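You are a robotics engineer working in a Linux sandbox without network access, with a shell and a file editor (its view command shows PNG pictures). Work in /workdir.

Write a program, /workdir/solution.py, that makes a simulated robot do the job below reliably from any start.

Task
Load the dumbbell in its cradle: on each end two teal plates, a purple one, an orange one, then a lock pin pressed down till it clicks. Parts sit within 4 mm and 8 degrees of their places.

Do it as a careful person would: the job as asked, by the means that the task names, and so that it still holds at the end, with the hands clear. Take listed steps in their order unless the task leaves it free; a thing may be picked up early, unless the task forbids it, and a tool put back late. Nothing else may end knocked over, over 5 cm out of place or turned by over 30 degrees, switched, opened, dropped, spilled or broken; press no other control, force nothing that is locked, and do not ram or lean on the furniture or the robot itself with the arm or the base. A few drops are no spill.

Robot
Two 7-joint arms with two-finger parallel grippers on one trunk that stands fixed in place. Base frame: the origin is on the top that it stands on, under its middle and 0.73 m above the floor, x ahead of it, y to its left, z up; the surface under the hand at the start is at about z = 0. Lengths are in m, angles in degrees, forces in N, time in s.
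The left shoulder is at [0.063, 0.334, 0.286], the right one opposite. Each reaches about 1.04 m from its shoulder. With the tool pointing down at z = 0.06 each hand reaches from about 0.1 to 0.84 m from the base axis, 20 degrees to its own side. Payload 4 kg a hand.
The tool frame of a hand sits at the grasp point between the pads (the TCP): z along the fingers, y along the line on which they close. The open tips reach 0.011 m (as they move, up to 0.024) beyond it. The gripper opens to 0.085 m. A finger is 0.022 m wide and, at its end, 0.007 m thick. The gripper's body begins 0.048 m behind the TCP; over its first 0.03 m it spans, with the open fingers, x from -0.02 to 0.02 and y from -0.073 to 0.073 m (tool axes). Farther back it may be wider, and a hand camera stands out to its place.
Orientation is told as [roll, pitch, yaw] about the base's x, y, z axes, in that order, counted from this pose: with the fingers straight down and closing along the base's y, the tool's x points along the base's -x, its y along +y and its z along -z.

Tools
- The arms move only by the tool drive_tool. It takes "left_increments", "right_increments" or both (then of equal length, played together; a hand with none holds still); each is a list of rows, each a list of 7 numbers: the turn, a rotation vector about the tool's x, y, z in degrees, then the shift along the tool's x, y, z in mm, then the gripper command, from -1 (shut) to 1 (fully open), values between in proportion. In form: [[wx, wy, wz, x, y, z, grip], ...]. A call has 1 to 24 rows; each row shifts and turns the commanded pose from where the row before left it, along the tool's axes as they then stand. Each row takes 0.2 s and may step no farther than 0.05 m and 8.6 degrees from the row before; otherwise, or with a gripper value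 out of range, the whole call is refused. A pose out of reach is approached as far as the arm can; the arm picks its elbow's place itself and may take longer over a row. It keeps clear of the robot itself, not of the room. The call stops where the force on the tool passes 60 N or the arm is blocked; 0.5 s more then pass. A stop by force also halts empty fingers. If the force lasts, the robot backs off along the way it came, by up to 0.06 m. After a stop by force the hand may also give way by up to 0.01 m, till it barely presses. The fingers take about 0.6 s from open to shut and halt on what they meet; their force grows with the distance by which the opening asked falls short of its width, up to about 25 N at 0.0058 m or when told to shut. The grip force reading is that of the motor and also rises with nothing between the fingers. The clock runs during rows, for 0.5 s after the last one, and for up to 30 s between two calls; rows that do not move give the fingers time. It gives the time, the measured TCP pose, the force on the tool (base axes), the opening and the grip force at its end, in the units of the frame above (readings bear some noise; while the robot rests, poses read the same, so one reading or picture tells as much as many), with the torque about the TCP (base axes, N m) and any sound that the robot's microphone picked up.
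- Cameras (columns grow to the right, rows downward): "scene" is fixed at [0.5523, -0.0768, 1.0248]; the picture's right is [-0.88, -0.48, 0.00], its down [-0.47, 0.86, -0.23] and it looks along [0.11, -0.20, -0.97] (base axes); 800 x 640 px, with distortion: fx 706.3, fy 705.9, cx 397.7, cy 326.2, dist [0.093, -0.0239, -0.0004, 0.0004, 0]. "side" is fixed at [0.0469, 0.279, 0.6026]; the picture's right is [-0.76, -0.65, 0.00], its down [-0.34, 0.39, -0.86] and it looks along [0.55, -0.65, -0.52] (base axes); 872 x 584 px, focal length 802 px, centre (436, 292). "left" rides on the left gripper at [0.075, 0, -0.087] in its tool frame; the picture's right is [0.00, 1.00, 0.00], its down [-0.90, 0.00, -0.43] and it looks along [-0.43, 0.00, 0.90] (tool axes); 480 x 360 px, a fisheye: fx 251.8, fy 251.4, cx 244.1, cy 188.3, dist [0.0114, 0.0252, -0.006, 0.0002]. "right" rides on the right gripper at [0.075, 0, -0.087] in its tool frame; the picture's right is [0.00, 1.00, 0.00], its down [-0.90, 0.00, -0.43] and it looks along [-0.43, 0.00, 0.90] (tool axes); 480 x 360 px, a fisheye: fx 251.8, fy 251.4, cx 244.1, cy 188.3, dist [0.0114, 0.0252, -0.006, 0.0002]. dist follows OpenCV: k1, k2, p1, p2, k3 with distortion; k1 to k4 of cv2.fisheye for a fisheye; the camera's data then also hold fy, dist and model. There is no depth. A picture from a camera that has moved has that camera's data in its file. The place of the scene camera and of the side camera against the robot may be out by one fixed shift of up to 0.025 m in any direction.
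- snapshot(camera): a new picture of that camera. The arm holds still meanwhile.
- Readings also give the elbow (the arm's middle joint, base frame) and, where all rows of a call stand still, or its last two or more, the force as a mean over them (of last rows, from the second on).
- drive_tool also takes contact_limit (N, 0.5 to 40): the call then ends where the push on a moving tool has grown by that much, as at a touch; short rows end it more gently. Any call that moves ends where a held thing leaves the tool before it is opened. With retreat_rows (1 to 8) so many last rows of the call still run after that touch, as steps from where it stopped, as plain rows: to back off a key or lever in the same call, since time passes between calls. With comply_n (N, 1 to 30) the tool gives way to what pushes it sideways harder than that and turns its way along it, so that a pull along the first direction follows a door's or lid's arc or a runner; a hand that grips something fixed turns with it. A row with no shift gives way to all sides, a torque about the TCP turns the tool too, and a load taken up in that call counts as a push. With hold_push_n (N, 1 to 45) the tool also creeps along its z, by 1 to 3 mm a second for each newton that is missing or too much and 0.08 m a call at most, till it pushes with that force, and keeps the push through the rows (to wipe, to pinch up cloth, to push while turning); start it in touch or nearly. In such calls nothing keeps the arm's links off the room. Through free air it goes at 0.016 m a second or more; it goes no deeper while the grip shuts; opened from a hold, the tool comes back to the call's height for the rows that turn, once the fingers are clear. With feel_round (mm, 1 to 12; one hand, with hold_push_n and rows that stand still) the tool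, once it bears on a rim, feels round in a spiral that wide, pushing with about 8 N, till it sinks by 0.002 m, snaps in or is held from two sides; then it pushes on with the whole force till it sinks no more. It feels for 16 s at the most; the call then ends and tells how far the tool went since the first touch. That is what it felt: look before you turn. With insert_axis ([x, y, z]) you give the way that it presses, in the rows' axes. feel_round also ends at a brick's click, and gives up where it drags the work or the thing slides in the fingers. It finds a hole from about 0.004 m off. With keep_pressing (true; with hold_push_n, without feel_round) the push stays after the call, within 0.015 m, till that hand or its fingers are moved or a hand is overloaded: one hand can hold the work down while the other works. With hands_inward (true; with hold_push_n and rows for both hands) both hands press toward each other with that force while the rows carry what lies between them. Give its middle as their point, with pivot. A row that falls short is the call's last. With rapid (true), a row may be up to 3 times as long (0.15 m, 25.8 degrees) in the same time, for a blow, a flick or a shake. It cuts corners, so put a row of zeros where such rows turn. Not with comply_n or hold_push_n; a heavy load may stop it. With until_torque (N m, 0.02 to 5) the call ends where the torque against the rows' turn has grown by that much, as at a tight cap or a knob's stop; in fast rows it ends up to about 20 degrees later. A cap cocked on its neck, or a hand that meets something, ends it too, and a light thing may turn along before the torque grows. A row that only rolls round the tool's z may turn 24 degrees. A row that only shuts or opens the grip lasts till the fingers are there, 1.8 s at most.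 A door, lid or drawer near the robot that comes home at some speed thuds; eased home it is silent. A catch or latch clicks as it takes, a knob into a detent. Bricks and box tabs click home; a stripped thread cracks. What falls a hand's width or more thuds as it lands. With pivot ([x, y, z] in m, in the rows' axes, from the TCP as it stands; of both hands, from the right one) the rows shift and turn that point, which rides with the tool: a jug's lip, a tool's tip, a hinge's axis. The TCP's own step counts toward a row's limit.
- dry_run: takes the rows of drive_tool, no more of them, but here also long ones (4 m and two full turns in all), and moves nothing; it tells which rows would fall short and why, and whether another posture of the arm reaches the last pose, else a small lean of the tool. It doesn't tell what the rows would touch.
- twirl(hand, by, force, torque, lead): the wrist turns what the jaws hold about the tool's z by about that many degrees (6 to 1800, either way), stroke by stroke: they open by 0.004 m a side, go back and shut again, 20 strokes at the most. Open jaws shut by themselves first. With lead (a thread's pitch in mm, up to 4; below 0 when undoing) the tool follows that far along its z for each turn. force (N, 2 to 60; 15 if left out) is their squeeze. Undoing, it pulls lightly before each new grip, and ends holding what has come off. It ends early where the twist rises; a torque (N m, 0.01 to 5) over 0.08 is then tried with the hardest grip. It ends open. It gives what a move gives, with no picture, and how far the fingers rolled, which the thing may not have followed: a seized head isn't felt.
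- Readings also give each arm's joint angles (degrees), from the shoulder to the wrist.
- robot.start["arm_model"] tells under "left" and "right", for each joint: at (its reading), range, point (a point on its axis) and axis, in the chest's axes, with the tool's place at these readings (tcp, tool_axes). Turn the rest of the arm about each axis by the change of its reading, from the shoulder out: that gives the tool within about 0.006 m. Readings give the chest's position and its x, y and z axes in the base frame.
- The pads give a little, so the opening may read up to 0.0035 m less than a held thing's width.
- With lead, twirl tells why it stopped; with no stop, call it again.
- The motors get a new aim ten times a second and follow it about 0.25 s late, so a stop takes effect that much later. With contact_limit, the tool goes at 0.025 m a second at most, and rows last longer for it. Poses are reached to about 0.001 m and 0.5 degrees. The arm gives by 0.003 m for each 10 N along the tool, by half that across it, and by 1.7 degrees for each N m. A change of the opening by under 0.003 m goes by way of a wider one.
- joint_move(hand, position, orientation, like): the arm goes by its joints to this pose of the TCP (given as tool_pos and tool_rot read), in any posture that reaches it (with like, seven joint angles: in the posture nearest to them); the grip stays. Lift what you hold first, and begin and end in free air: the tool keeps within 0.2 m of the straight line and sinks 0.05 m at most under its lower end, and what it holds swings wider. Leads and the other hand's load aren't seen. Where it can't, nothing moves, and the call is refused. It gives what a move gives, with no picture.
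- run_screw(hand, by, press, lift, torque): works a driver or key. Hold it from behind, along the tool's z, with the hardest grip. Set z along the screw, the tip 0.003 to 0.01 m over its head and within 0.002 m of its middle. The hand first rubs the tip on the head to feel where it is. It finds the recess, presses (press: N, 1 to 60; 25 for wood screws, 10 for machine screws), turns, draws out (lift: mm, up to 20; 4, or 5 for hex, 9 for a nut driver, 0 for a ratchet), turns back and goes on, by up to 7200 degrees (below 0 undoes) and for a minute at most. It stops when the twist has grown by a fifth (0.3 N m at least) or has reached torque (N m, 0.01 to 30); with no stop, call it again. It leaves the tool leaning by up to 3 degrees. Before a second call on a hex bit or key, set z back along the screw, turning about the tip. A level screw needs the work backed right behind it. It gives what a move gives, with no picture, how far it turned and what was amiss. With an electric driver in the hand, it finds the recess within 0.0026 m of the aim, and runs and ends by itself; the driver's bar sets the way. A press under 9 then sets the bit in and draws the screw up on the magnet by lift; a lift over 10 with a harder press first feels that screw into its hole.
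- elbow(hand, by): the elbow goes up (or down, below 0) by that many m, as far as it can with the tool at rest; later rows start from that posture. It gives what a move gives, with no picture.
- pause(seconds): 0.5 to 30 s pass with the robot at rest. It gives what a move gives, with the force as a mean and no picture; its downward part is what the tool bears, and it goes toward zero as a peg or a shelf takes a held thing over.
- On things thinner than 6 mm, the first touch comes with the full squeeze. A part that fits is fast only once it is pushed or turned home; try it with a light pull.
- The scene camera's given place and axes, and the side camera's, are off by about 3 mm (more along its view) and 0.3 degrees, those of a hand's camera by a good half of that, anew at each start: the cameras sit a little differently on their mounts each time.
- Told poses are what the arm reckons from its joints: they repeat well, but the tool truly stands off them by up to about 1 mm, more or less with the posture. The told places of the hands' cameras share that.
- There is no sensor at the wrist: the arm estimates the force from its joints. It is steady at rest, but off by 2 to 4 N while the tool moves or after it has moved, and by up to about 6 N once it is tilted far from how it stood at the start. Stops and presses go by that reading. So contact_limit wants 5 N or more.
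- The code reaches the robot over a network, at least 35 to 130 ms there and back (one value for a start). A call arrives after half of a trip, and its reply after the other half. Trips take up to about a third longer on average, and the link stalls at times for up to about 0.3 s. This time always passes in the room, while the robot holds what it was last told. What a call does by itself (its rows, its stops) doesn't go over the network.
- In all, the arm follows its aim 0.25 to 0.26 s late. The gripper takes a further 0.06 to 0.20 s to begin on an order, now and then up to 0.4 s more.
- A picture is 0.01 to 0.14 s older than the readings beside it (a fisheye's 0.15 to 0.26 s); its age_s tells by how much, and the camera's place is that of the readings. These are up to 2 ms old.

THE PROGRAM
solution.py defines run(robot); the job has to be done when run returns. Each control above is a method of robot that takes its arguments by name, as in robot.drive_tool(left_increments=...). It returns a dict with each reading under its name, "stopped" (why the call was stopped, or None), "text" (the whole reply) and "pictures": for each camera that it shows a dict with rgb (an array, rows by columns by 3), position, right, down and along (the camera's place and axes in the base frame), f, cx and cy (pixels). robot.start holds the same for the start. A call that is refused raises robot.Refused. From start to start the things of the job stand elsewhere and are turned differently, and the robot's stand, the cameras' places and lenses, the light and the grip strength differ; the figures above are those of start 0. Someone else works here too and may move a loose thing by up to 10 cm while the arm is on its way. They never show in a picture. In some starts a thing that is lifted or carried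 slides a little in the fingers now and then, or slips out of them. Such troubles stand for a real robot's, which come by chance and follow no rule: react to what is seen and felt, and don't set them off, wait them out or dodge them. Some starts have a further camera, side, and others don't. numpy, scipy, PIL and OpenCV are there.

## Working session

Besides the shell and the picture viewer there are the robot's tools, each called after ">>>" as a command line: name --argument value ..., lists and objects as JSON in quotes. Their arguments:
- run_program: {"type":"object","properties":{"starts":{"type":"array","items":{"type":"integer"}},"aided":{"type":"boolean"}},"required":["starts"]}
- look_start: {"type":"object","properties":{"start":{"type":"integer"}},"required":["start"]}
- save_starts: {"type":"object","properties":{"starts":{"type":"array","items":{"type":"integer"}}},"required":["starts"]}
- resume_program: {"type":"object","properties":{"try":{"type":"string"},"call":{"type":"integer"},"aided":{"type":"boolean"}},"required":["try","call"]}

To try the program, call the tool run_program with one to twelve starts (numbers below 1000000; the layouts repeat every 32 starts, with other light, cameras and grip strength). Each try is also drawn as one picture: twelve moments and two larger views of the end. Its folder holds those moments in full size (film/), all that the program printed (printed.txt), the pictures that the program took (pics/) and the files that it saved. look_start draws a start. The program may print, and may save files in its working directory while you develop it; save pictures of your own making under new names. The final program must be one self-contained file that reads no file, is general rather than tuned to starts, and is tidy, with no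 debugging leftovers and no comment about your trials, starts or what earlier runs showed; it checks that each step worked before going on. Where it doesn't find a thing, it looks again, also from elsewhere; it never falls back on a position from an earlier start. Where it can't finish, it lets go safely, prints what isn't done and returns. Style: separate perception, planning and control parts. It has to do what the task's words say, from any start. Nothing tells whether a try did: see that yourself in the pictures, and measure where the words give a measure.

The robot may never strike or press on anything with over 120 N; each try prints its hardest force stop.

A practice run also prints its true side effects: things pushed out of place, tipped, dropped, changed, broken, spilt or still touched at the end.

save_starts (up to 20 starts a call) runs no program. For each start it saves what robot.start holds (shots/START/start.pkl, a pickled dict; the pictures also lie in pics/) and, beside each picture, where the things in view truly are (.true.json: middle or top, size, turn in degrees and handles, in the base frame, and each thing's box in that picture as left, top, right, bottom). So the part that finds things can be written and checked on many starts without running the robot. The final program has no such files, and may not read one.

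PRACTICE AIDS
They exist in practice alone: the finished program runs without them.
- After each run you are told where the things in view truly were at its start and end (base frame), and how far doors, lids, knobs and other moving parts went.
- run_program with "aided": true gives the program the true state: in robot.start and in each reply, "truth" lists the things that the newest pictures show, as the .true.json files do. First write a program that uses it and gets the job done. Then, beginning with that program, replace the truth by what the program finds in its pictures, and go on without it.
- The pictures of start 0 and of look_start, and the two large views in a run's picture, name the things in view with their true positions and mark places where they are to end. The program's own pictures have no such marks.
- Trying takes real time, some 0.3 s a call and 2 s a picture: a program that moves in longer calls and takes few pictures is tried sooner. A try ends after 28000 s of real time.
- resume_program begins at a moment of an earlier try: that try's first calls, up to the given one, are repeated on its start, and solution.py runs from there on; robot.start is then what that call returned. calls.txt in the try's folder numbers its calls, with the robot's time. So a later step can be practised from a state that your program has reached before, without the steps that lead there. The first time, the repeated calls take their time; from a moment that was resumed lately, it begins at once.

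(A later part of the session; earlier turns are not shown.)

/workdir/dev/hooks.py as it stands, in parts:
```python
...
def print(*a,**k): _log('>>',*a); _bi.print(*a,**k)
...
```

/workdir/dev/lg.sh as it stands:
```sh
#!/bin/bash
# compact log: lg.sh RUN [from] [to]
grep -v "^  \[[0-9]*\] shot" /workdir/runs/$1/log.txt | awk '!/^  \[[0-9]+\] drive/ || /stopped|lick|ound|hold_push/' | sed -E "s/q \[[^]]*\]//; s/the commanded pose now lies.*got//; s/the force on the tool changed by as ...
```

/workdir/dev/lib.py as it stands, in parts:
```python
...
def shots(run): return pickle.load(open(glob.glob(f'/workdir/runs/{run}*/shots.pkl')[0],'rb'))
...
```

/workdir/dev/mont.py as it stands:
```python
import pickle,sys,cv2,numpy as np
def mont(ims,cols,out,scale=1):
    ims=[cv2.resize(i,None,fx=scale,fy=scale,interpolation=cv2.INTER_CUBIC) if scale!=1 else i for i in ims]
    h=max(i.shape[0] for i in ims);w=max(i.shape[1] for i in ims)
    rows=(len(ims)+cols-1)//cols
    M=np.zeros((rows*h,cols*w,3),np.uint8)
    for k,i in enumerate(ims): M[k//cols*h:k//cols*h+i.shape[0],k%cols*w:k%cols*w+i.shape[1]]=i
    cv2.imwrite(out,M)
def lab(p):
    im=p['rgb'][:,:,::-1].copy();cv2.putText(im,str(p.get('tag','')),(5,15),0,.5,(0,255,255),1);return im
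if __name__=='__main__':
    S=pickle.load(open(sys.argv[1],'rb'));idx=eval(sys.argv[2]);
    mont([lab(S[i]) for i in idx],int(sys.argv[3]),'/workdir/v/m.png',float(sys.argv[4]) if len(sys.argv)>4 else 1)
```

>>> run_program --starts '[224,227,231,236,237,238,239,240,241,242,243,244]' --aided true

```text
start 224: the program ran to its end; ended at 803 s after 451 calls; force stops 0; side effects: none; picture: runs/024_start224/film.png
truly, at the start (base frame, m): dumbbell bar middle [0.557, -0.306, 0.032], turned 178.0 degrees; large weight plate middle [0.317, -0.225, 0.054], turned -88.0 degrees; large weight plate middle [0.407, -0.222, 0.054], turned -88.0 degrees; medium weight plate middle [0.362, -0.224, 0.044], turned -88.0 degrees; small weight plate middle [0.272, -0.227, 0.037], turned -88.0 degrees; large weight plate middle [0.69, -0.207, 0.054], turned -94.0 degrees; large weight plate middle [0.825, -0.216, 0.054], turned -94.0 degrees; medium weight plate middle [0.735, -0.21, 0.044], turned -94.0 degrees; small weight plate middle [0.78, -0.213, 0.037], turned -94.0 degrees; lock pin middle [0.47, -0.407, 0.021], turned -102.0 degrees; lock pin middle [0.62, -0.384, 0.021], turned -18.0 degrees; dumbbell leaflet middle [0.463, -0.589, 0.133], turned 169.0 degrees; bar rest middle [0.557, -0.306, 0.019], turned 178.0 degrees; plate rack middle [0.362, -0.224, 0.019], turned -178.0 degrees
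truly, at the end (base frame, m): dumbbell bar middle [0.54, -0.415, 0.059], turned 180.0 degrees; large weight plate middle [0.468, -0.415, 0.058], turned -90.0 degrees; large weight plate middle [0.48, -0.415, 0.058], turned -90.0 degrees; medium weight plate middle [0.458, -0.415, 0.058], turned -90.0 degrees; small weight plate middle [0.449, -0.415, 0.058], turned -90.0 degrees; large weight plate middle [0.599, -0.415, 0.058], turned -90.0 degrees; large weight plate middle [0.611, -0.415, 0.058], turned -90.0 degrees; medium weight plate middle [0.622, -0.415, 0.058], turned -90.0 degrees; small weight plate middle [0.631, -0.415, 0.058], turned -90.0 degrees; lock pin middle [0.645, -0.415, 0.064], turned 167.0 degrees; lock pin middle [0.434, -0.415, 0.064], turned -17.0 degrees; plate rack middle [0.363, -0.224, 0.019], turned -178.0 degrees; dumbbell leaflet middle [0.463, -0.589, 0.133], turned 169.0 degrees; bar rest middle [0.556, -0.307, 0.019], turned 178.0 degrees
Setback: the teal plate lies too badly for this grip.
The dumbbell is loaded and locked.
real 1188 s, cpu 58 s

start 227: the program ran to its end; ended at 651 s after 367 calls; force stops 0; side effects: none; picture: runs/024_start227/film.png
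truly, at the start (base frame, m): dumbbell bar middle [0.548, -0.33, 0.02], turned -176.0 degrees; large weight plate middle [0.275, -0.265, 0.054], turned -94.0 degrees; large weight plate middle [0.365, -0.271, 0.054], turned -94.0 degrees; medium weight plate middle [0.32, -0.268, 0.044], turned -94.0 degrees; small weight plate middle [0.23, -0.262, 0.037], turned -94.0 degrees; large weight plate middle [0.695, -0.252, 0.054], turned -82.0 degrees; large weight plate middle [0.829, -0.234, 0.054], turned -82.0 degrees; medium weight plate middle [0.739, -0.246, 0.044], turned -82.0 degrees; small weight plate middle [0.784, -0.24, 0.037], turned -82.0 degrees; lock pin middle [0.476, -0.214, 0.021], turned -107.0 degrees; lock pin middle [0.705, -0.334, 0.021], turned 54.0 degrees; dumbbell leaflet middle [0.419, -0.63, 0.133], turned -175.0 degrees; plate rack middle [0.32, -0.268, 0.019], turned 176.0 degrees; bar rest middle [0.537, -0.282, 0.019], turned -178.0 degrees
truly, at the end (base frame, m): dumbbell bar middle [0.539, -0.415, 0.059], turned -180.0 degrees; large weight plate middle [0.468, -0.415, 0.058], turned -90.0 degrees; large weight plate middle [0.479, -0.415, 0.058], turned -90.0 degrees; medium weight plate middle [0.457, -0.415, 0.058], turned -90.0 degrees; small weight plate middle [0.448, -0.415, 0.058], turned -90.0 degrees; large weight plate middle [0.599, -0.415, 0.058], turned -90.0 degrees; large weight plate middle [0.61, -0.415, 0.058], turned -90.0 degrees; medium weight plate middle [0.621, -0.415, 0.058], turned -90.0 degrees; small weight plate middle [0.63, -0.415, 0.058], turned -90.0 degrees; lock pin middle [0.645, -0.415, 0.065], turned 178.0 degrees; lock pin middle [0.434, -0.415, 0.064], turned -21.0 degrees; plate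 rack middle [0.319, -0.268, 0.019], turned 176.0 degrees; dumbbell leaflet middle [0.419, -0.63, 0.133], turned -175.0 degrees; bar rest middle [0.537, -0.282, 0.019], turned -178.0 degrees
The dumbbell is loaded and locked.
real 949 s, cpu 47 s

start 231: the program ran to its end; ended at 666 s after 369 calls; force stops 0; side effects: none; picture: runs/024_start231/film.png
truly, at the start (base frame, m): dumbbell bar middle [0.721, -0.365, 0.02], turned -32.0 degrees; large weight plate middle [0.271, -0.3, 0.054], turned -81.0 degrees; large weight plate middle [0.36, -0.285, 0.054], turned -81.0 degrees; medium weight plate middle [0.316, -0.293, 0.044], turned -81.0 degrees; small weight plate middle [0.227, -0.307, 0.037], turned -81.0 degrees; large weight plate middle [0.695, -0.225, 0.054], turned -90.0 degrees; large weight plate middle [0.83, -0.225, 0.054], turned -90.0 degrees; medium weight plate middle [0.74, -0.225, 0.044], turned -90.0 degrees; small weight plate middle [0.785, -0.225, 0.037], turned -90.0 degrees; lock pin middle [0.437, -0.279, 0.021], turned 178.0 degrees; lock pin middle [0.623, -0.155, 0.021], turned -150.0 degrees; dumbbell leaflet middle [0.486, -0.642, 0.133], turned -170.0 degrees; bar rest middle [0.54, -0.305, 0.019], turned 180.0 degrees; plate rack middle [0.316, -0.293, 0.019], turned -171.0 degrees; plate rack middle [0.74, -0.225, 0.019], turned 180.0 degrees
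truly, at the end (base frame, m): dumbbell bar middle [0.539, -0.415, 0.059], turned 0.0 degrees; large weight plate middle [0.468, -0.415, 0.058], turned -90.0 degrees; large weight plate middle [0.48, -0.415, 0.058], turned -90.0 degrees; medium weight plate middle [0.457, -0.415, 0.058], turned 90.0 degrees; small weight plate middle [0.448, -0.415, 0.058], turned 90.0 degrees; large weight plate middle [0.599, -0.415, 0.058], turned -90.0 degrees; large weight plate middle [0.611, -0.415, 0.058], turned -90.0 degrees; medium weight plate middle [0.621, -0.415, 0.058], turned -90.0 degrees; small weight plate middle [0.63, -0.415, 0.058], turned -90.0 degrees; lock pin middle [0.645, -0.415, 0.064], turned -167.0 degrees; lock pin middle [0.434, -0.415, 0.064], turned 150.0 degrees; plate rack middle [0.316, -0.293, 0.019], turned -171.0 degrees; bar rest middle [0.54, -0.305, 0.019], turned 180.0 degrees; dumbbell leaflet middle [0.486, -0.642, 0.133], turned -170.0 degrees
Setback: the teal plate lies too badly for this grip.
The dumbbell is loaded and locked.
real 990 s, cpu 47 s

start 236: the program ran to its end; ended at 641 s after 360 calls; force stops 0; side effects: none; picture: runs/024_start236/film.png
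truly, at the start (base frame, m): dumbbell bar middle [0.578, -0.33, 0.032], turned 180.0 degrees; large weight plate middle [0.272, -0.222, 0.054], turned -94.0 degrees; large weight plate middle [0.362, -0.227, 0.054], turned -94.0 degrees; medium weight plate middle [0.317, -0.224, 0.044], turned -94.0 degrees; small weight plate middle [0.227, -0.219, 0.037], turned -94.0 degrees; large weight plate middle [0.71, -0.211, 0.054], turned -91.0 degrees; large weight plate middle [0.845, -0.213, 0.054], turned -91.0 degrees; medium weight plate middle [0.755, -0.212, 0.044], turned -91.0 degrees; small weight plate middle [0.8, -0.213, 0.037], turned -91.0 degrees; lock pin middle [0.509, -0.235, 0.009], turned 174.0 degrees; lock pin middle [0.657, -0.153, 0.021], turned -112.0 degrees; dumbbell leaflet middle [0.476, -0.615, 0.133], turned -175.0 degrees; bar rest middle [0.578, -0.33, 0.019], turned 180.0 degrees; plate rack middle [0.317, -0.224, 0.019], turned 176.0 degrees
truly, at the end (base frame, m): dumbbell bar middle [0.541, -0.415, 0.059], turned 180.0 degrees; large weight plate middle [0.469, -0.415, 0.058], turned -90.0 degrees; large weight plate middle [0.481, -0.415, 0.058], turned -90.0 degrees; medium weight plate middle [0.459, -0.415, 0.058], turned -90.0 degrees; small weight plate middle [0.45, -0.415, 0.058], turned -90.0 degrees; large weight plate middle [0.6, -0.415, 0.058], turned -90.0 degrees; large weight plate middle [0.612, -0.415, 0.058], turned -90.0 degrees; medium weight plate middle [0.623, -0.415, 0.058], turned -90.0 degrees; small weight plate middle [0.632, -0.415, 0.058], turned -90.0 degrees; lock pin middle [0.646, -0.415, 0.064], turned 115.0 degrees; lock pin middle [0.435, -0.415, 0.065], turned 173.0 degrees; plate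 rack middle [0.317, -0.224, 0.019], turned 177.0 degrees; dumbbell leaflet middle [0.476, -0.615, 0.133], turned -175.0 degrees; bar rest middle [0.578, -0.33, 0.019], turned 180.0 degrees
The dumbbell is loaded and locked.
real 1000 s, cpu 45 s

start 237: the program ran to its end; ended at 615 s after 349 calls; force stops 0; side effects: none; picture: runs/024_start237/film.png
truly, at the start (base frame, m): dumbbell bar middle [0.542, -0.353, 0.031], turned -82.0 degrees; large weight plate middle [0.301, -0.246, 0.054], turned -104.0 degrees; large weight plate middle [0.388, -0.268, 0.054], turned -104.0 degrees; medium weight plate middle [0.344, -0.257, 0.044], turned -104.0 degrees; small weight plate middle [0.257, -0.235, 0.037], turned -104.0 degrees; large weight plate middle [0.701, -0.19, 0.054], turned -91.0 degrees; large weight plate middle [0.836, -0.192, 0.054], turned -91.0 degrees; medium weight plate middle [0.746, -0.191, 0.044], turned -91.0 degrees; small weight plate middle [0.791, -0.191, 0.037], turned -91.0 degrees; lock pin middle [0.477, -0.169, 0.021], turned -136.0 degrees; lock pin middle [0.722, -0.31, 0.021], turned -124.0 degrees; dumbbell leaflet middle [0.511, -0.605, 0.133], turned 176.0 degrees; bar rest middle [0.54, -0.305, 0.019], turned 180.0 degrees; plate rack middle [0.746, -0.191, 0.019], turned 179.0 degrees; plate rack middle [0.344, -0.257, 0.019], turned 166.0 degrees
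truly, at the end (base frame, m): dumbbell bar middle [0.539, -0.415, 0.059], turned 180.0 degrees; large weight plate middle [0.468, -0.415, 0.058], turned -90.0 degrees; large weight plate middle [0.479, -0.415, 0.058], turned -90.0 degrees; medium weight plate middle [0.457, -0.415, 0.058], turned -90.0 degrees; small weight plate middle [0.448, -0.415, 0.058], turned -90.0 degrees; large weight plate middle [0.599, -0.415, 0.058], turned -90.0 degrees; large weight plate middle [0.61, -0.415, 0.058], turned -90.0 degrees; medium weight plate middle [0.621, -0.415, 0.058], turned -90.0 degrees; small weight plate middle [0.63, -0.415, 0.058], turned -90.0 degrees; lock pin middle [0.644, -0.415, 0.064], turned 133.0 degrees; lock pin middle [0.433, -0.415, 0.064], turned 161.0 degrees; plate rack middle [0.344, -0.257, 0.019], turned 166.0 degrees; dumbbell leaflet middle [0.511, -0.605, 0.133], turned 176.0 degrees; bar rest middle [0.54, -0.305, 0.019], turned -180.0 degrees
The dumbbell is loaded and locked.
real 964 s, cpu 44 s

start 238: the program ran to its end; ended at 784 s after 435 calls; force stops 0; side effects: none; picture: runs/024_start238/film.png
truly, at the start (base frame, m): dumbbell bar middle [0.419, -0.344, 0.02], turned -150.0 degrees; large weight plate middle [0.271, -0.214, 0.054], turned -90.0 degrees; large weight plate middle [0.361, -0.214, 0.054], turned -90.0 degrees; medium weight plate middle [0.316, -0.214, 0.044], turned -90.0 degrees; small weight plate middle [0.226, -0.213, 0.037], turned -90.0 degrees; large weight plate middle [0.678, -0.219, 0.054], turned -97.0 degrees; large weight plate middle [0.812, -0.234, 0.054], turned -97.0 degrees; medium weight plate middle [0.723, -0.224, 0.044], turned -97.0 degrees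; small weight plate middle [0.767, -0.229, 0.037], turned -97.0 degrees; lock pin middle [0.475, -0.203, 0.021], turned -91.0 degrees; lock pin middle [0.707, -0.359, 0.021], turned 116.0 degrees; dumbbell leaflet middle [0.442, -0.63, 0.133], turned 168.0 degrees; plate rack middle [0.723, -0.224, 0.019], turned 173.0 degrees; bar rest middle [0.599, -0.325, 0.019], turned -177.0 degrees; plate rack middle [0.316, -0.214, 0.019], turned 180.0 degrees
truly, at the end (base frame, m): dumbbell bar middle [0.54, -0.415, 0.059], turned 0.0 degrees; large weight plate middle [0.469, -0.415, 0.058], turned -90.0 degrees; large weight plate middle [0.48, -0.415, 0.058], turned -90.0 degrees; medium weight plate middle [0.458, -0.415, 0.058], turned -90.0 degrees; small weight plate middle [0.449, -0.415, 0.058], turned -90.0 degrees; large weight plate middle [0.6, -0.415, 0.058], turned -90.0 degrees; large weight plate middle [0.611, -0.415, 0.058], turned -90.0 degrees; medium weight plate middle [0.622, -0.415, 0.058], turned -90.0 degrees; small weight plate middle [0.631, -0.415, 0.058], turned 90.0 degrees; lock pin middle [0.646, -0.415, 0.064], turned -136.0 degrees; lock pin middle [0.435, -0.415, 0.064], turned 56.0 degrees; plate rack middle [0.316, -0.214, 0.019], turned 180.0 degrees; dumbbell leaflet middle [0.442, -0.63, 0.133], turned 168.0 degrees
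Setback: the right arm was stopped: stopped in row 16 (right hand): the held thing left the tool; the commanded pose is now the measured one.
Setback: the orange plate is not in the fingers as it should be.
The dumbbell is loaded and locked.
real 1144 s, cpu 63 s

start 239: the program ran to its end; ended at 731 s after 394 calls; force stops 0; side effects: none; picture: runs/024_start239/film.png
truly, at the start (base frame, m): dumbbell bar middle [0.572, -0.336, 0.02], turned -174.0 degrees; large weight plate middle [0.39, -0.193, 0.054], turned -92.0 degrees; large weight plate middle [0.48, -0.195, 0.054], turned -92.0 degrees; medium weight plate middle [0.435, -0.194, 0.044], turned -92.0 degrees; small weight plate middle [0.345, -0.191, 0.037], turned -92.0 degrees; large weight plate middle [0.68, -0.204, 0.054], turned -85.0 degrees; large weight plate middle [0.814, -0.193, 0.054], turned -85.0 degrees; medium weight plate middle [0.725, -0.201, 0.044], turned -85.0 degrees; small weight plate middle [0.77, -0.197, 0.037], turned -85.0 degrees; lock pin middle [0.515, -0.222, 0.019], turned -86.0 degrees; lock pin middle [0.632, -0.278, 0.021], turned -104.0 degrees; dumbbell leaflet middle [0.469, -0.621, 0.133], turned 169.0 degrees; bar rest middle [0.54, -0.29, 0.019], turned -178.0 degrees; plate rack middle [0.435, -0.194, 0.019], turned 178.0 degrees
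truly, at the end (base frame, m): dumbbell bar middle [0.541, -0.415, 0.059], turned 180.0 degrees; large weight plate middle [0.481, -0.415, 0.058], turned -90.0 degrees; large weight plate middle [0.469, -0.415, 0.058], turned -90.0 degrees; medium weight plate middle [0.459, -0.415, 0.058], turned -90.0 degrees; small weight plate middle [0.45, -0.415, 0.058], turned -90.0 degrees; large weight plate middle [0.6, -0.415, 0.058], turned -90.0 degrees; large weight plate middle [0.612, -0.415, 0.058], turned -90.0 degrees; medium weight plate middle [0.623, -0.415, 0.058], turned -90.0 degrees; small weight plate middle [0.632, -0.415, 0.058], turned -90.0 degrees; lock pin middle [0.646, -0.415, 0.065], turned 128.0 degrees; lock pin middle [0.435, -0.415, 0.064], turned -179.0 degrees; plate rack middle [0.435, -0.194, 0.019], turned 178.0 degrees; dumbbell leaflet middle [0.469, -0.621, 0.133], turned 169.0 degrees; bar rest middle [0.54, -0.29, 0.019], turned -178.0 degrees
The dumbbell is loaded and locked.
real 1072 s, cpu 50 s

start 240: the program ran to its end; ended at 798 s after 447 calls; force stops 0; side effects: none; picture: runs/024_start240/film.png
truly, at the start (base frame, m): dumbbell bar middle [0.622, -0.333, 0.02], turned -178.0 degrees; large weight plate middle [0.288, -0.239, 0.054], turned -73.0 degrees; large weight plate middle [0.374, -0.212, 0.054], turned -73.0 degrees; medium weight plate middle [0.331, -0.225, 0.044], turned -73.0 degrees; small weight plate middle [0.245, -0.252, 0.037], turned -73.0 degrees; large weight plate middle [0.695, -0.225, 0.054], turned -90.0 degrees; large weight plate middle [0.83, -0.225, 0.054], turned -90.0 degrees; medium weight plate middle [0.74, -0.225, 0.044], turned -90.0 degrees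; small weight plate middle [0.785, -0.225, 0.037], turned -90.0 degrees; lock pin middle [0.469, -0.217, 0.009], turned -174.0 degrees; lock pin middle [0.711, -0.155, 0.021], turned 157.0 degrees; dumbbell leaflet middle [0.446, -0.621, 0.133], turned -178.0 degrees; bar rest middle [0.533, -0.284, 0.019], turned 180.0 degrees; plate rack middle [0.331, -0.225, 0.019], turned -163.0 degrees
truly, at the end (base frame, m): dumbbell bar middle [0.539, -0.415, 0.059], turned 180.0 degrees; large weight plate middle [0.468, -0.415, 0.058], turned -90.0 degrees; large weight plate middle [0.48, -0.415, 0.058], turned -90.0 degrees; medium weight plate middle [0.457, -0.415, 0.058], turned -90.0 degrees; small weight plate middle [0.448, -0.415, 0.058], turned -90.0 degrees; large weight plate middle [0.599, -0.415, 0.058], turned -90.0 degrees; large weight plate middle [0.611, -0.415, 0.058], turned -90.0 degrees; medium weight plate middle [0.621, -0.415, 0.058], turned -90.0 degrees; small weight plate middle [0.63, -0.415, 0.058], turned -90.0 degrees; lock pin middle [0.645, -0.415, 0.065], turned 132.0 degrees; lock pin middle [0.434, -0.415, 0.064], turned 156.0 degrees; plate rack middle [0.331, -0.225, 0.019], turned -163.0 degrees; dumbbell leaflet middle [0.446, -0.621, 0.133], turned -178.0 degrees; bar rest middle [0.533, -0.284, 0.019], turned 180.0 degrees
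Setback: the right arm was stopped: stopped in row 14 (right hand): the held thing left the tool; the commanded pose is now the measured one.
Setback: the rack came along with the orange plate.
The dumbbell is loaded and locked.
real 1153 s, cpu 66 s

start 241: the program ran to its end; ended at 5225 s after 2728 calls; force stops 0; side effects: none; picture: runs/024_start241/film.png
truly, at the start (base frame, m): dumbbell bar middle [0.545, -0.269, 0.025], turned -95.0 degrees; large weight plate middle [0.301, -0.233, 0.054], turned -94.0 degrees; large weight plate middle [0.391, -0.24, 0.054], turned -94.0 degrees; medium weight plate middle [0.346, -0.236, 0.044], turned -94.0 degrees; small weight plate middle [0.257, -0.23, 0.037], turned -94.0 degrees; large weight plate middle [0.707, -0.242, 0.054], turned -72.0 degrees; large weight plate middle [0.835, -0.199, 0.054], turned -72.0 degrees; medium weight plate middle [0.75, -0.227, 0.044], turned -72.0 degrees; small weight plate middle [0.792, -0.213, 0.037], turned -72.0 degrees; lock pin middle [0.392, -0.341, 0.021], turned -137.0 degrees; lock pin middle [0.62, -0.391, 0.021], turned -129.0 degrees; dumbbell leaflet middle [0.531, -0.644, 0.133], turned 179.0 degrees; plate rack middle [0.346, -0.236, 0.019], turned 176.0 degrees; bar rest middle [0.538, -0.305, 0.019], turned -179.0 degrees
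truly, at the end (base frame, m): dumbbell bar middle [0.583, -0.415, 0.059], turned -178.0 degrees; large weight plate middle [0.469, -0.419, 0.056], turned -89.0 degrees; large weight plate middle [0.481, -0.418, 0.057], turned -89.0 degrees; medium weight plate middle [0.355, -0.348, 0.035], turned -151.0 degrees; small weight plate middle [0.252, -0.23, 0.037], turned -94.0 degrees; large weight plate middle [0.756, -0.427, 0.006], turned -108.0 degrees; large weight plate middle [0.779, -0.287, 0.045], turned -121.0 degrees; medium weight plate middle [0.708, -0.239, 0.045], turned -72.0 degrees; small weight plate middle [0.751, -0.225, 0.038], turned -72.0 degrees; lock pin middle [0.471, -0.314, 0.011], turned -79.0 degrees; lock pin middle [0.597, -0.407, 0.021], turned -3.0 degrees; plate rack middle [0.342, -0.236, 0.019], turned 176.0 degrees; bar rest middle [0.544, -0.303, 0.019], turned 173.0 degrees
Setback: not found: rack, teal, orange, bar, rest, pin.
Setback: the fingers met something on their way down.
Setback: the fingers met something on their way down.
Setback: the fingers met something on their way down.
Setback: the teal plate is not where it should be.
Setback: the teal plate is not where it should be.
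Setback: the teal plate is not where it should be.
Setback: the teal plate is not where it should be.
Setback: the teal plate is not where it should be.
Setback: the bar is not where it should be.
Setback: the teal plate is not where it should be.
Setback: the right arm was stopped: stopped in row 13 (right hand): the held thing left the tool; the commanded pose is now the measured one.
Setback: the orange plate is not where it should be.
Setback: the bar is not where it should be.
Setback: the bar is not where it should be.
Setback: the teal plate is not where it should be.
Setback: the teal plate is not where it should be.
Setback: the teal plate is not where it should be.
Setback: the right arm fell short by 11 mm and 1 degrees.
Setback: the right arm fell short by 8 mm and 1 degrees.
Not done: the bar is not seated in the cradle; the near end lacks plates (teal, teal, purple, orange); the near end is not locked; the far end lacks plates (teal, teal, purple, orange); the far end is not locked; a rack is not back in its place.
real 6933 s, cpu 1252 s

start 242: the program ran to its end; ended at 664 s after 376 calls; force stops 0; side effects: none; picture: runs/024_start242/film.png
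truly, at the start (base frame, m): dumbbell bar middle [0.531, -0.395, 0.029], turned -83.0 degrees; large weight plate middle [0.28, -0.277, 0.054], turned -75.0 degrees; large weight plate middle [0.367, -0.253, 0.054], turned -75.0 degrees; medium weight plate middle [0.323, -0.265, 0.044], turned -75.0 degrees; small weight plate middle [0.236, -0.289, 0.037], turned -75.0 degrees; large weight plate middle [0.682, -0.227, 0.054], turned -92.0 degrees; large weight plate middle [0.817, -0.232, 0.054], turned -92.0 degrees; medium weight plate middle [0.727, -0.228, 0.044], turned -92.0 degrees; small weight plate middle [0.772, -0.23, 0.037], turned -92.0 degrees; lock pin middle [0.458, -0.272, 0.021], turned -137.0 degrees; lock pin middle [0.71, -0.361, 0.021], turned 82.0 degrees; dumbbell leaflet middle [0.432, -0.688, 0.133], turned 180.0 degrees; bar rest middle [0.54, -0.305, 0.019], turned 180.0 degrees; plate rack middle [0.323, -0.265, 0.019], turned -165.0 degrees
truly, at the end (base frame, m): dumbbell bar middle [0.539, -0.415, 0.059], turned 180.0 degrees; large weight plate middle [0.468, -0.415, 0.058], turned 90.0 degrees; large weight plate middle [0.479, -0.415, 0.058], turned -90.0 degrees; medium weight plate middle [0.457, -0.415, 0.058], turned -90.0 degrees; small weight plate middle [0.448, -0.415, 0.058], turned 90.0 degrees; large weight plate middle [0.599, -0.415, 0.058], turned -90.0 degrees; large weight plate middle [0.611, -0.415, 0.058], turned -90.0 degrees; medium weight plate middle [0.622, -0.415, 0.058], turned -90.0 degrees; small weight plate middle [0.631, -0.415, 0.058], turned -90.0 degrees; lock pin middle [0.645, -0.415, 0.065], turned 149.0 degrees; lock pin middle [0.434, -0.415, 0.064], turned 8.0 degrees; plate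 rack middle [0.323, -0.265, 0.019], turned -165.0 degrees; bar rest middle [0.54, -0.305, 0.019], turned -180.0 degrees; dumbbell leaflet middle [0.432, -0.688, 0.133], turned 180.0 degrees
The dumbbell is loaded and locked.
real 1008 s, cpu 48 s

start 243: the program ran to its end; ended at 629 s after 355 calls; force stops 0; side effects: none; picture: runs/024_start243/film.png
truly, at the start (base frame, m): dumbbell bar middle [0.572, -0.3, 0.032], turned 180.0 degrees; large weight plate middle [0.334, -0.207, 0.054], turned -85.0 degrees; large weight plate middle [0.423, -0.199, 0.054], turned -85.0 degrees; medium weight plate middle [0.378, -0.203, 0.044], turned -85.0 degrees; small weight plate middle [0.289, -0.211, 0.037], turned -85.0 degrees; large weight plate middle [0.665, -0.203, 0.054], turned -96.0 degrees; large weight plate middle [0.799, -0.217, 0.054], turned -96.0 degrees; medium weight plate middle [0.709, -0.208, 0.044], turned -96.0 degrees; small weight plate middle [0.754, -0.213, 0.037], turned -96.0 degrees; lock pin middle [0.437, -0.378, 0.021], turned -20.0 degrees; lock pin middle [0.629, -0.386, 0.021], turned -12.0 degrees; dumbbell leaflet middle [0.476, -0.581, 0.133], turned 176.0 degrees; plate rack middle [0.378, -0.203, 0.019], turned -175.0 degrees; plate rack middle [0.709, -0.208, 0.019], turned 174.0 degrees; bar rest middle [0.572, -0.3, 0.019], turned 180.0 degrees
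truly, at the end (base frame, m): dumbbell bar middle [0.54, -0.415, 0.059], turned 180.0 degrees; large weight plate middle [0.468, -0.415, 0.058], turned -90.0 degrees; large weight plate middle [0.48, -0.415, 0.058], turned -90.0 degrees; medium weight plate middle [0.458, -0.415, 0.058], turned -90.0 degrees; small weight plate middle [0.449, -0.415, 0.058], turned -90.0 degrees; large weight plate middle [0.599, -0.415, 0.058], turned -90.0 degrees; large weight plate middle [0.611, -0.415, 0.058], turned -90.0 degrees; medium weight plate middle [0.622, -0.415, 0.058], turned -90.0 degrees; small weight plate middle [0.631, -0.415, 0.058], turned -90.0 degrees; lock pin middle [0.434, -0.415, 0.064], turned -109.0 degrees; lock pin middle [0.645, -0.415, 0.064], turned -64.0 degrees; plate rack middle [0.378, -0.203, 0.019], turned -175.0 degrees; dumbbell leaflet middle [0.476, -0.581, 0.133], turned 176.0 degrees; bar rest middle [0.571, -0.301, 0.019], turned 179.0 degrees
The dumbbell is loaded and locked.
real 974 s, cpu 44 s

start 244: the program ran to its end; ended at 773 s after 410 calls; force stops 0; side effects: none; picture: runs/024_start244/film.png
truly, at the start (base frame, m): dumbbell bar middle [0.504, -0.386, 0.032], turned -180.0 degrees; large weight plate middle [0.282, -0.297, 0.054], turned -86.0 degrees; large weight plate middle [0.372, -0.291, 0.054], turned -86.0 degrees; medium weight plate middle [0.327, -0.294, 0.044], turned -86.0 degrees; small weight plate middle [0.237, -0.3, 0.037], turned -86.0 degrees; large weight plate middle [0.67, -0.313, 0.054], turned -88.0 degrees; large weight plate middle [0.805, -0.309, 0.054], turned -88.0 degrees; medium weight plate middle [0.715, -0.312, 0.044], turned -88.0 degrees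; small weight plate middle [0.76, -0.311, 0.037], turned -88.0 degrees; lock pin middle [0.453, -0.478, 0.021], turned -137.0 degrees; lock pin middle [0.721, -0.431, 0.021], turned -28.0 degrees; dumbbell leaflet middle [0.471, -0.751, 0.133], turned 163.0 degrees; bar rest middle [0.504, -0.386, 0.019], turned -180.0 degrees; plate rack middle [0.327, -0.294, 0.019], turned -176.0 degrees
truly, at the end (base frame, m): dumbbell bar middle [0.54, -0.515, 0.059], turned 180.0 degrees; large weight plate middle [0.469, -0.515, 0.058], turned 90.0 degrees; large weight plate middle [0.48, -0.515, 0.058], turned 90.0 degrees; medium weight plate middle [0.458, -0.515, 0.058], turned 90.0 degrees; small weight plate middle [0.449, -0.515, 0.058], turned 90.0 degrees; large weight plate middle [0.6, -0.515, 0.058], turned -90.0 degrees; large weight plate middle [0.611, -0.515, 0.058], turned -90.0 degrees; medium weight plate middle [0.622, -0.515, 0.058], turned -90.0 degrees; small weight plate middle [0.631, -0.515, 0.058], turned -90.0 degrees; lock pin middle [0.646, -0.515, 0.064], turned -108.0 degrees; lock pin middle [0.435, -0.515, 0.064], turned -81.0 degrees; plate rack middle [0.327, -0.294, 0.019], turned -176.0 degrees; bar rest middle [0.504, -0.386, 0.019], turned -180.0 degrees
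Setback: the orange plate is not in the fingers as it should be.
The dumbbell is loaded and locked.
real 1131 s, cpu 48 s
```

```bash
cd /workdir; W=220 dev/lg.sh 024_start241 1 40; python3 - <<'EOF'
exec(open('/workdir/dev/lib.py').read())
S=shots('024_start241')
print(len(S))
ims=[cv2.resize(np.asarray(p['rgb'])[:,:,::-1],(480,360)) for p in S[:6]]
cv2.imwrite('/workdir/v/a.png',np.vstack([np.hstack(ims[:3]),np.hstack(ims[3:])]))
EOF
```

```text
  [3] joint 0 {'hand': 'right','position': [0.27,-0.36,0.33],'orientation': [0.0,0.0,89.99999999991],'like': [6,-14,10,114,2,80,-86]} t 7.6 [269.8,-360.1,329.9] [0.0,-0.1,90.0] F [-0.3,-1.2,1.1] gap 85.0 0.1  
  [17] elbow 0 {'hand': 'right','by': 0.2} t 28.1 [716.4,-214.3,199.8] [-0.1,10.4,-90.0] F [-0.8,-1.3,0.8] gap 85.0 0.2  
SURVEY missing ['cradle','rack','orange','bar','rest','pin'] teal [389,-239,50]  | teal [298,-233,49]  | teal [836,-196,52]  | teal [704,-240,50]  | purple [344,-236,40]  | purple [748,-227,39]  | orange [254,-229,31]  |
  [37] elbow 0 {'hand': 'right','by': 0.2} t 78.9 [709.0,-426.4,161.5] [3.8,-6.2,-145.9] F [-1.3,0.4,0.3] gap 85.0 0.0  
 c teal True a0.52/21 moved [0.7,-0.8,-0.0] 1.2deg err [-1.3,0.1,-3.6] tilt 90
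 c teal None a1.00/1 moved [0.0,0.0,0.0] 0.0deg err [-2.9,0.1,-4.6] tilt 90
 c teal None a0.00/0 moved [0.0,0.0,0.0] 0.0deg err [1.1,3.1,-2.5] tilt 90
 c teal True a0.71/147 moved [0.7,-3.7,-0.2] 2.5deg err [-2.0,-1.7,-3.8] tilt 90
 c purple None a0.00/0 moved [0.0,0.0,0.0] 0.0deg err [-2.1,0.3,-3.9] tilt 90
 c purple None a0.67/6 moved [0.0,0.0,0.0] 0.0deg err [-1.9,0.3,-4.5] tilt 90
 c orange None a0.00/0 moved [0.0,0.0,0.0] 0.0deg err [-2.6,1.2,-6.2] tilt 90
 c pin False a0.42/163 moved [0.0,0.0,0.0] 0.0deg err [-0.3,3.0,-1.9] tilt 91
SURVEY missing ['cradle','rack','orange','bar','rest'] teal [390,-240,50]  | teal [298,-233,49]  | teal [836,-196,52]  | teal [705,-244,50]  | purple [344,-236,40]  | purple [748,-227,39]  | orange [254,-229,31]  | pin [
  [53] elbow 0 {'hand': 'right','by': 0.2} t 117.6 [604.1,-296.3,214.7] [0.0,3.5,65.1] F [-1.0,-1.9,1.0] gap 85.0 0.0  
  [61] elbow 0 {'hand': 'right','by': 0.2} t 129.6 [676.4,-166.4,199.8] [-0.1,10.5,-115.1] F [-1.9,-0.3,-0.8] gap 85.0 0.1  
 c teal False a0.32/385 moved [0.0,0.0,0.0] 0.0deg err [-1.3,0.1,-3.6] tilt 90
 c teal False a0.46/218 moved [0.0,0.0,0.0] 0.0deg err [-2.9,0.1,-4.6] tilt 90
 c teal True a0.53/136 moved [0.9,1.9,-0.0] 4.0deg err [2.0,5.0,-2.5] tilt 90
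 c teal False a0.32/297 moved [0.0,0.0,0.0] 0.0deg err [-2.0,-1.7,-3.8] tilt 90
 c purple False a0.33/210 moved [0.0,0.0,0.0] 0.0deg err [-2.1,0.3,-3.9] tilt 90
 c purple True a0.82/131 moved [0.7,2.3,-0.1] 1.0deg err [-1.2,2.6,-4.6] tilt 90
 c orange False a0.34/109 moved [0.0,0.0,0.0] 0.0deg err [-2.6,1.2,-6.2] tilt 90
 c pin False a0.24/76 moved [0.0,0.0,0.0] 0.0deg err [-1.9,-4.6,10.1] tilt 0
 c pin False a0.26/104 moved [0.0,0.0,0.0] 0.0deg err [-0.3,0.2,-5.6] tilt 91
SURVEY missing ['rack','teal','purple','orange','bar','rest'] teal [837,-194,52]  | purple [749,-224,39]  | cradle [542,-415,0]  | teal [705,-240,49]  | pin [395,-344,29] ax[-0.12,0.0,0.99] | pin [453,-575,42] ax[-0.22,-
  [84] elbow 0 {'hand': 'right','by': 0.2} t 182.3 [732.0,-212.7,199.4] [-0.2,10.6,-90.1] F [-0.5,-2.3,0.6] gap 85.0 0.0  
 c teal False a0.18/187 moved [0.0,0.0,0.0] 0.0deg err [2.0,5.0,-2.5] tilt 90
 c purple True a0.62/196 moved [-2.7,-1.2,0.1] 3.7deg err [-4.0,1.4,-4.5] tilt 90
 c teal False a0.34/412 moved [0.0,0.0,0.0] 0.0deg err [-1.9,2.4,-4.9] tilt 90
 c pin False a0.31/121 moved [0.0,0.0,0.0] 0.0deg err [1.3,-2.9,20.9] tilt 0
 c pin False a0.14/21 moved [0.0,0.0,0.0] 0.0deg err [58.4,-247.0,21.5] tilt 0
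SURVEY missing ['rack','teal','orange','bar','rest','pin'] purple [746,-226,39]  | cradle [542,-415,0]  | teal [832,-198,48]  | teal [388,-239,50]  | teal [298,-233,49]  | purple [343,-236,40]  | orange [255,-227,36]  | 
>> Setback: not found: rack,teal,orange,bar,rest,pin.
  [108] elbow 0 {'hand': 'right','by': 0.2} t 233.5 [745.1,-266.3,199.1] [4.7,8.8,-64.3] F [-0.1,-1.5,0.2] gap 85.0 0.0  
  [112] elbow 0 {'hand': 'right','by': 0.2} t 237.2 [745.2,-266.5,216.7] [4.7,8.8,-64.3] F [0.6,-0.9,0.5] gap 85.0 0.1  
 c purple False a0.33/288 moved [0.0,0.0,0.0] 0.0deg err [-4.0,1.4,-4.5] tilt 90
 c teal True a0.73/166 moved [0.3,-1.0,0.1] 0.5deg err [-2.4,-0.2,-5.6] tilt 90
 c teal True a0.65/262 moved [-0.6,-1.9,0.1] 0.0deg err [-3.2,-1.0,-3.8] tilt 90
 c teal True a0.79/191 moved [-0.3,-1.6,0.0] 0.4deg err [-3.3,-1.2,-4.6] tilt 90
 c purple True a0.75/153 moved [-1.0,-1.8,0.0] 1.4deg err [-3.6,-1.6,-4.0] tilt 90
682
```

View /workdir/v/a.png

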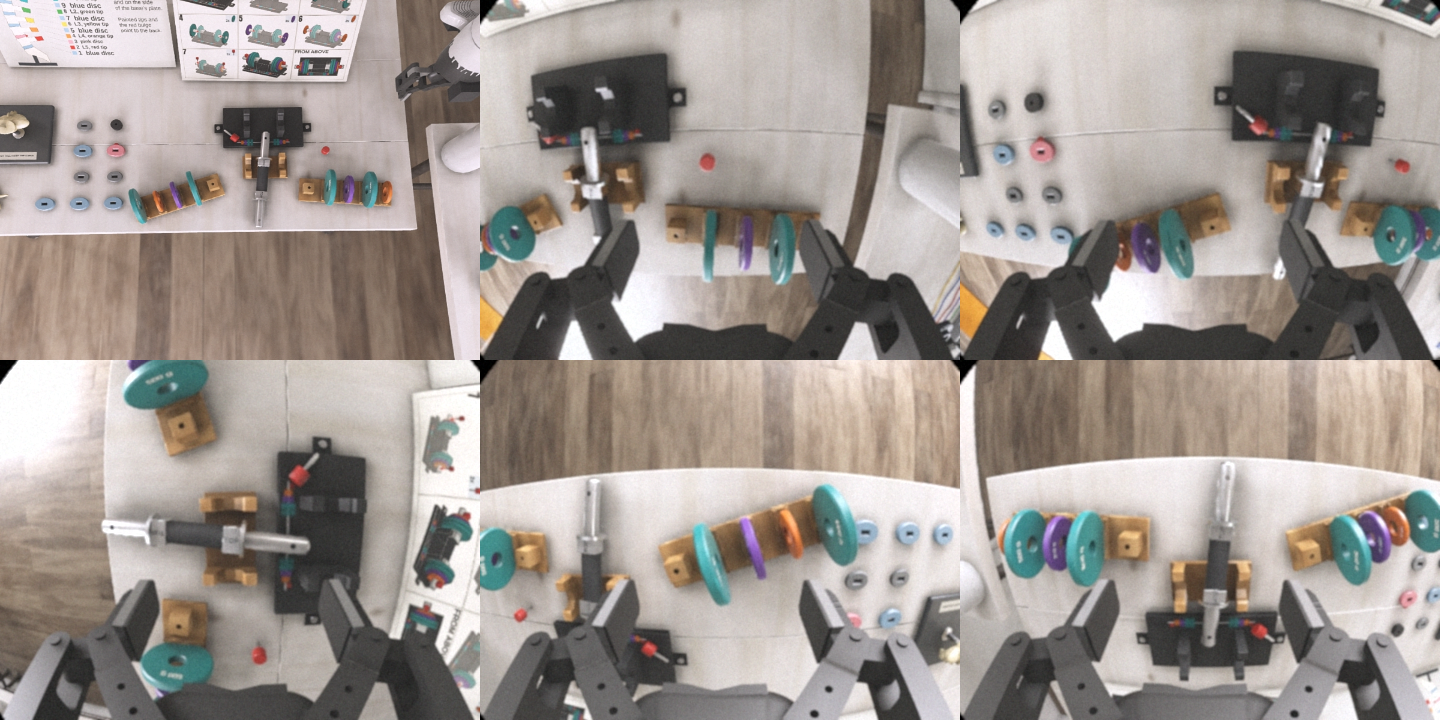

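```bash
cd /workdir; export OMP_NUM_THREADS=1 OPENBLAS_NUM_THREADS=1; cat dev/t_find.py | head -40; sed -n 20,62p dev/lib.py
```

```text
# t_find.py RUN k [kind] : replays the k-th survey from the scene before it
exec(open('/workdir/dev/lib.py').read())
import time
def replay(run,k,drop=None):
    S=run_shots(run);N=notes(run);I=[i for i,n in enumerate(N) if n[0]=='survey'];i=I[k];n=N[i]
    j=max([j for j in range(i) if N[j][1]<n[1]],default=None);sc=scene_of(N[j][2]) if j is not None else Scene()
    if drop: sc.forget(*sc.of(drop))
    cam=Camera()
    if j is not None: cam.correction=n[3].copy()
    V=hand_views(S[n[1]-n[4]:n[1]],cam);c=scene_of(n[2]).one('cradle')
    return sc,V,[c.position[:2]+x for x in SURVEY_AREA],{ (x['name'],tuple(np.round(x['centre'],3))):x for p in S[n[1]-n[4]:n[1]] for x in p['truth'] or []}.values()
if __name__=='__main__':
  for k in sys.argv[2].split(','):
    sc,V,area,T=replay(sys.argv[1],int(k),sys.argv[3] if len(sys.argv)>3 else None);old=list(sc.things);t0=time.time();sc.update(V,*area)
    print(k,'missing',sc.missing(),'%.0fs'%(time.time()-t0),[(t.kind,(t.position*1e3).round().tolist(),t.axis.round(2).tolist(),err_to(t,T)[0].round(1).tolist()) for t in sc.things if t not in old])
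        P=apply(t.frame,P)
        if hide and len(P): P=P[v.sees(P,[t])]
        dots(im,v.project(P),s,col,.7)
    for sp in t.shape.spots:
        dots(im,v.project(apply(t.frame,sp.outline(apply(inverse(t.frame),v.eye),MM)[0])),s,(0,255,255),.7)
def orthov(v,frame,x0,x1,y0,y1,res=.2,grid=10):
    xs=np.arange(x0,x1,res);ys=np.arange(y1,y0,-res);A,B=np.meshgrid(xs,ys)
    px=v.project(apply(frame,np.stack([A,B,0*A],-1)*MM)).astype(np.float32)
    im=cv2.remap(img(v),px,None,cv2.INTER_CUBIC)
    im=(255*(im/255.)**.7).astype(np.uint8)
    o=im.copy()
    for g in np.arange(np.ceil(x0/grid)*grid,x1,grid):
        c=int(round((g-x0)/res));o[:,min(c,o.shape[1]-1)]=(0,255,0)
    for g in np.arange(np.ceil(y0/grid)*grid,y1,grid):
        r=int(round((y1-g)/res));o[min(r,o.shape[0]-1)]=(0,255,0)
    im=cv2.addWeighted(im,.7,o,.3,0)
    for g in np.arange(np.ceil(x0/grid)*grid,x1,grid): cv2.putText(im,'%d'%g,(int((g-x0)/res)-8,10),0,.35,(0,255,255))
    for g in np.arange(np.ceil(y0/grid)*grid,y1,grid): cv2.putText(im,'%d'%g,(0,int((y1-g)/res)+3),0,.35,(0,255,255))
    return im
def run_shots(name): return pickle.load(open(f'/workdir/runs/{name}/shots.pkl','rb'))
def hand_views(S,cam=None):
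    cam=cam or Camera()
    return [View(p,cam,[Thing('gripper',gripper_shape(round(p['state']['right_finger_gap']*1e3)),tool_of(p['state']))]) for p in S if p['cam']=='right']
KINDS={'large weight plate':'teal','medium weight plate':'purple','small weight plate':'orange','dumbbell bar':'bar','lock pin':'pin','bar rest':'rest','plate rack':'rack'}
def centre_of(t):
    return t.position+{'pin':.013*t.axis,'rest':.0185*Z,'rack':.019*Z}.get(t.kind,0)
def err_to(t,T):
    c=[x for x in T if KINDS.get(x['name'])==t.kind]
    if not c: return np.full(3,np.nan),None
    x=min(c,key=lambda x:np.linalg.norm(centre_of(t)-x['centre']));return (centre_of(t)-x['centre'])*1e3,x
def notes(name): return pickle.load(open(f'/workdir/runs/{name}/notes.pkl','rb'))
def view_of(p,corr=None):
    cam=Camera()
    if corr is not None: cam.correction=corr.copy()
    return View(p,cam,[Thing('gripper',gripper_shape(round(p['state']['right_finger_gap']*1e3)),tool_of(p['state']))])
def scene_of(L):
    sc=Scene();sc.things=[make(k,f.copy()) for k,f in L];return sc
def show(v,things,others,s=2,reach=4,im=None):
    im=img(v,s) if im is None else im
    for t in things:
        o=Outline(t,v,others,reach)
        dots(im,o.pixels,s,(0,255,0),.9);dots(im,o.pixels[~o.found],s,(0,0,255),1.1);dots(im,o.targets[o.found],s,(255,0,255),.7)
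    return im
```

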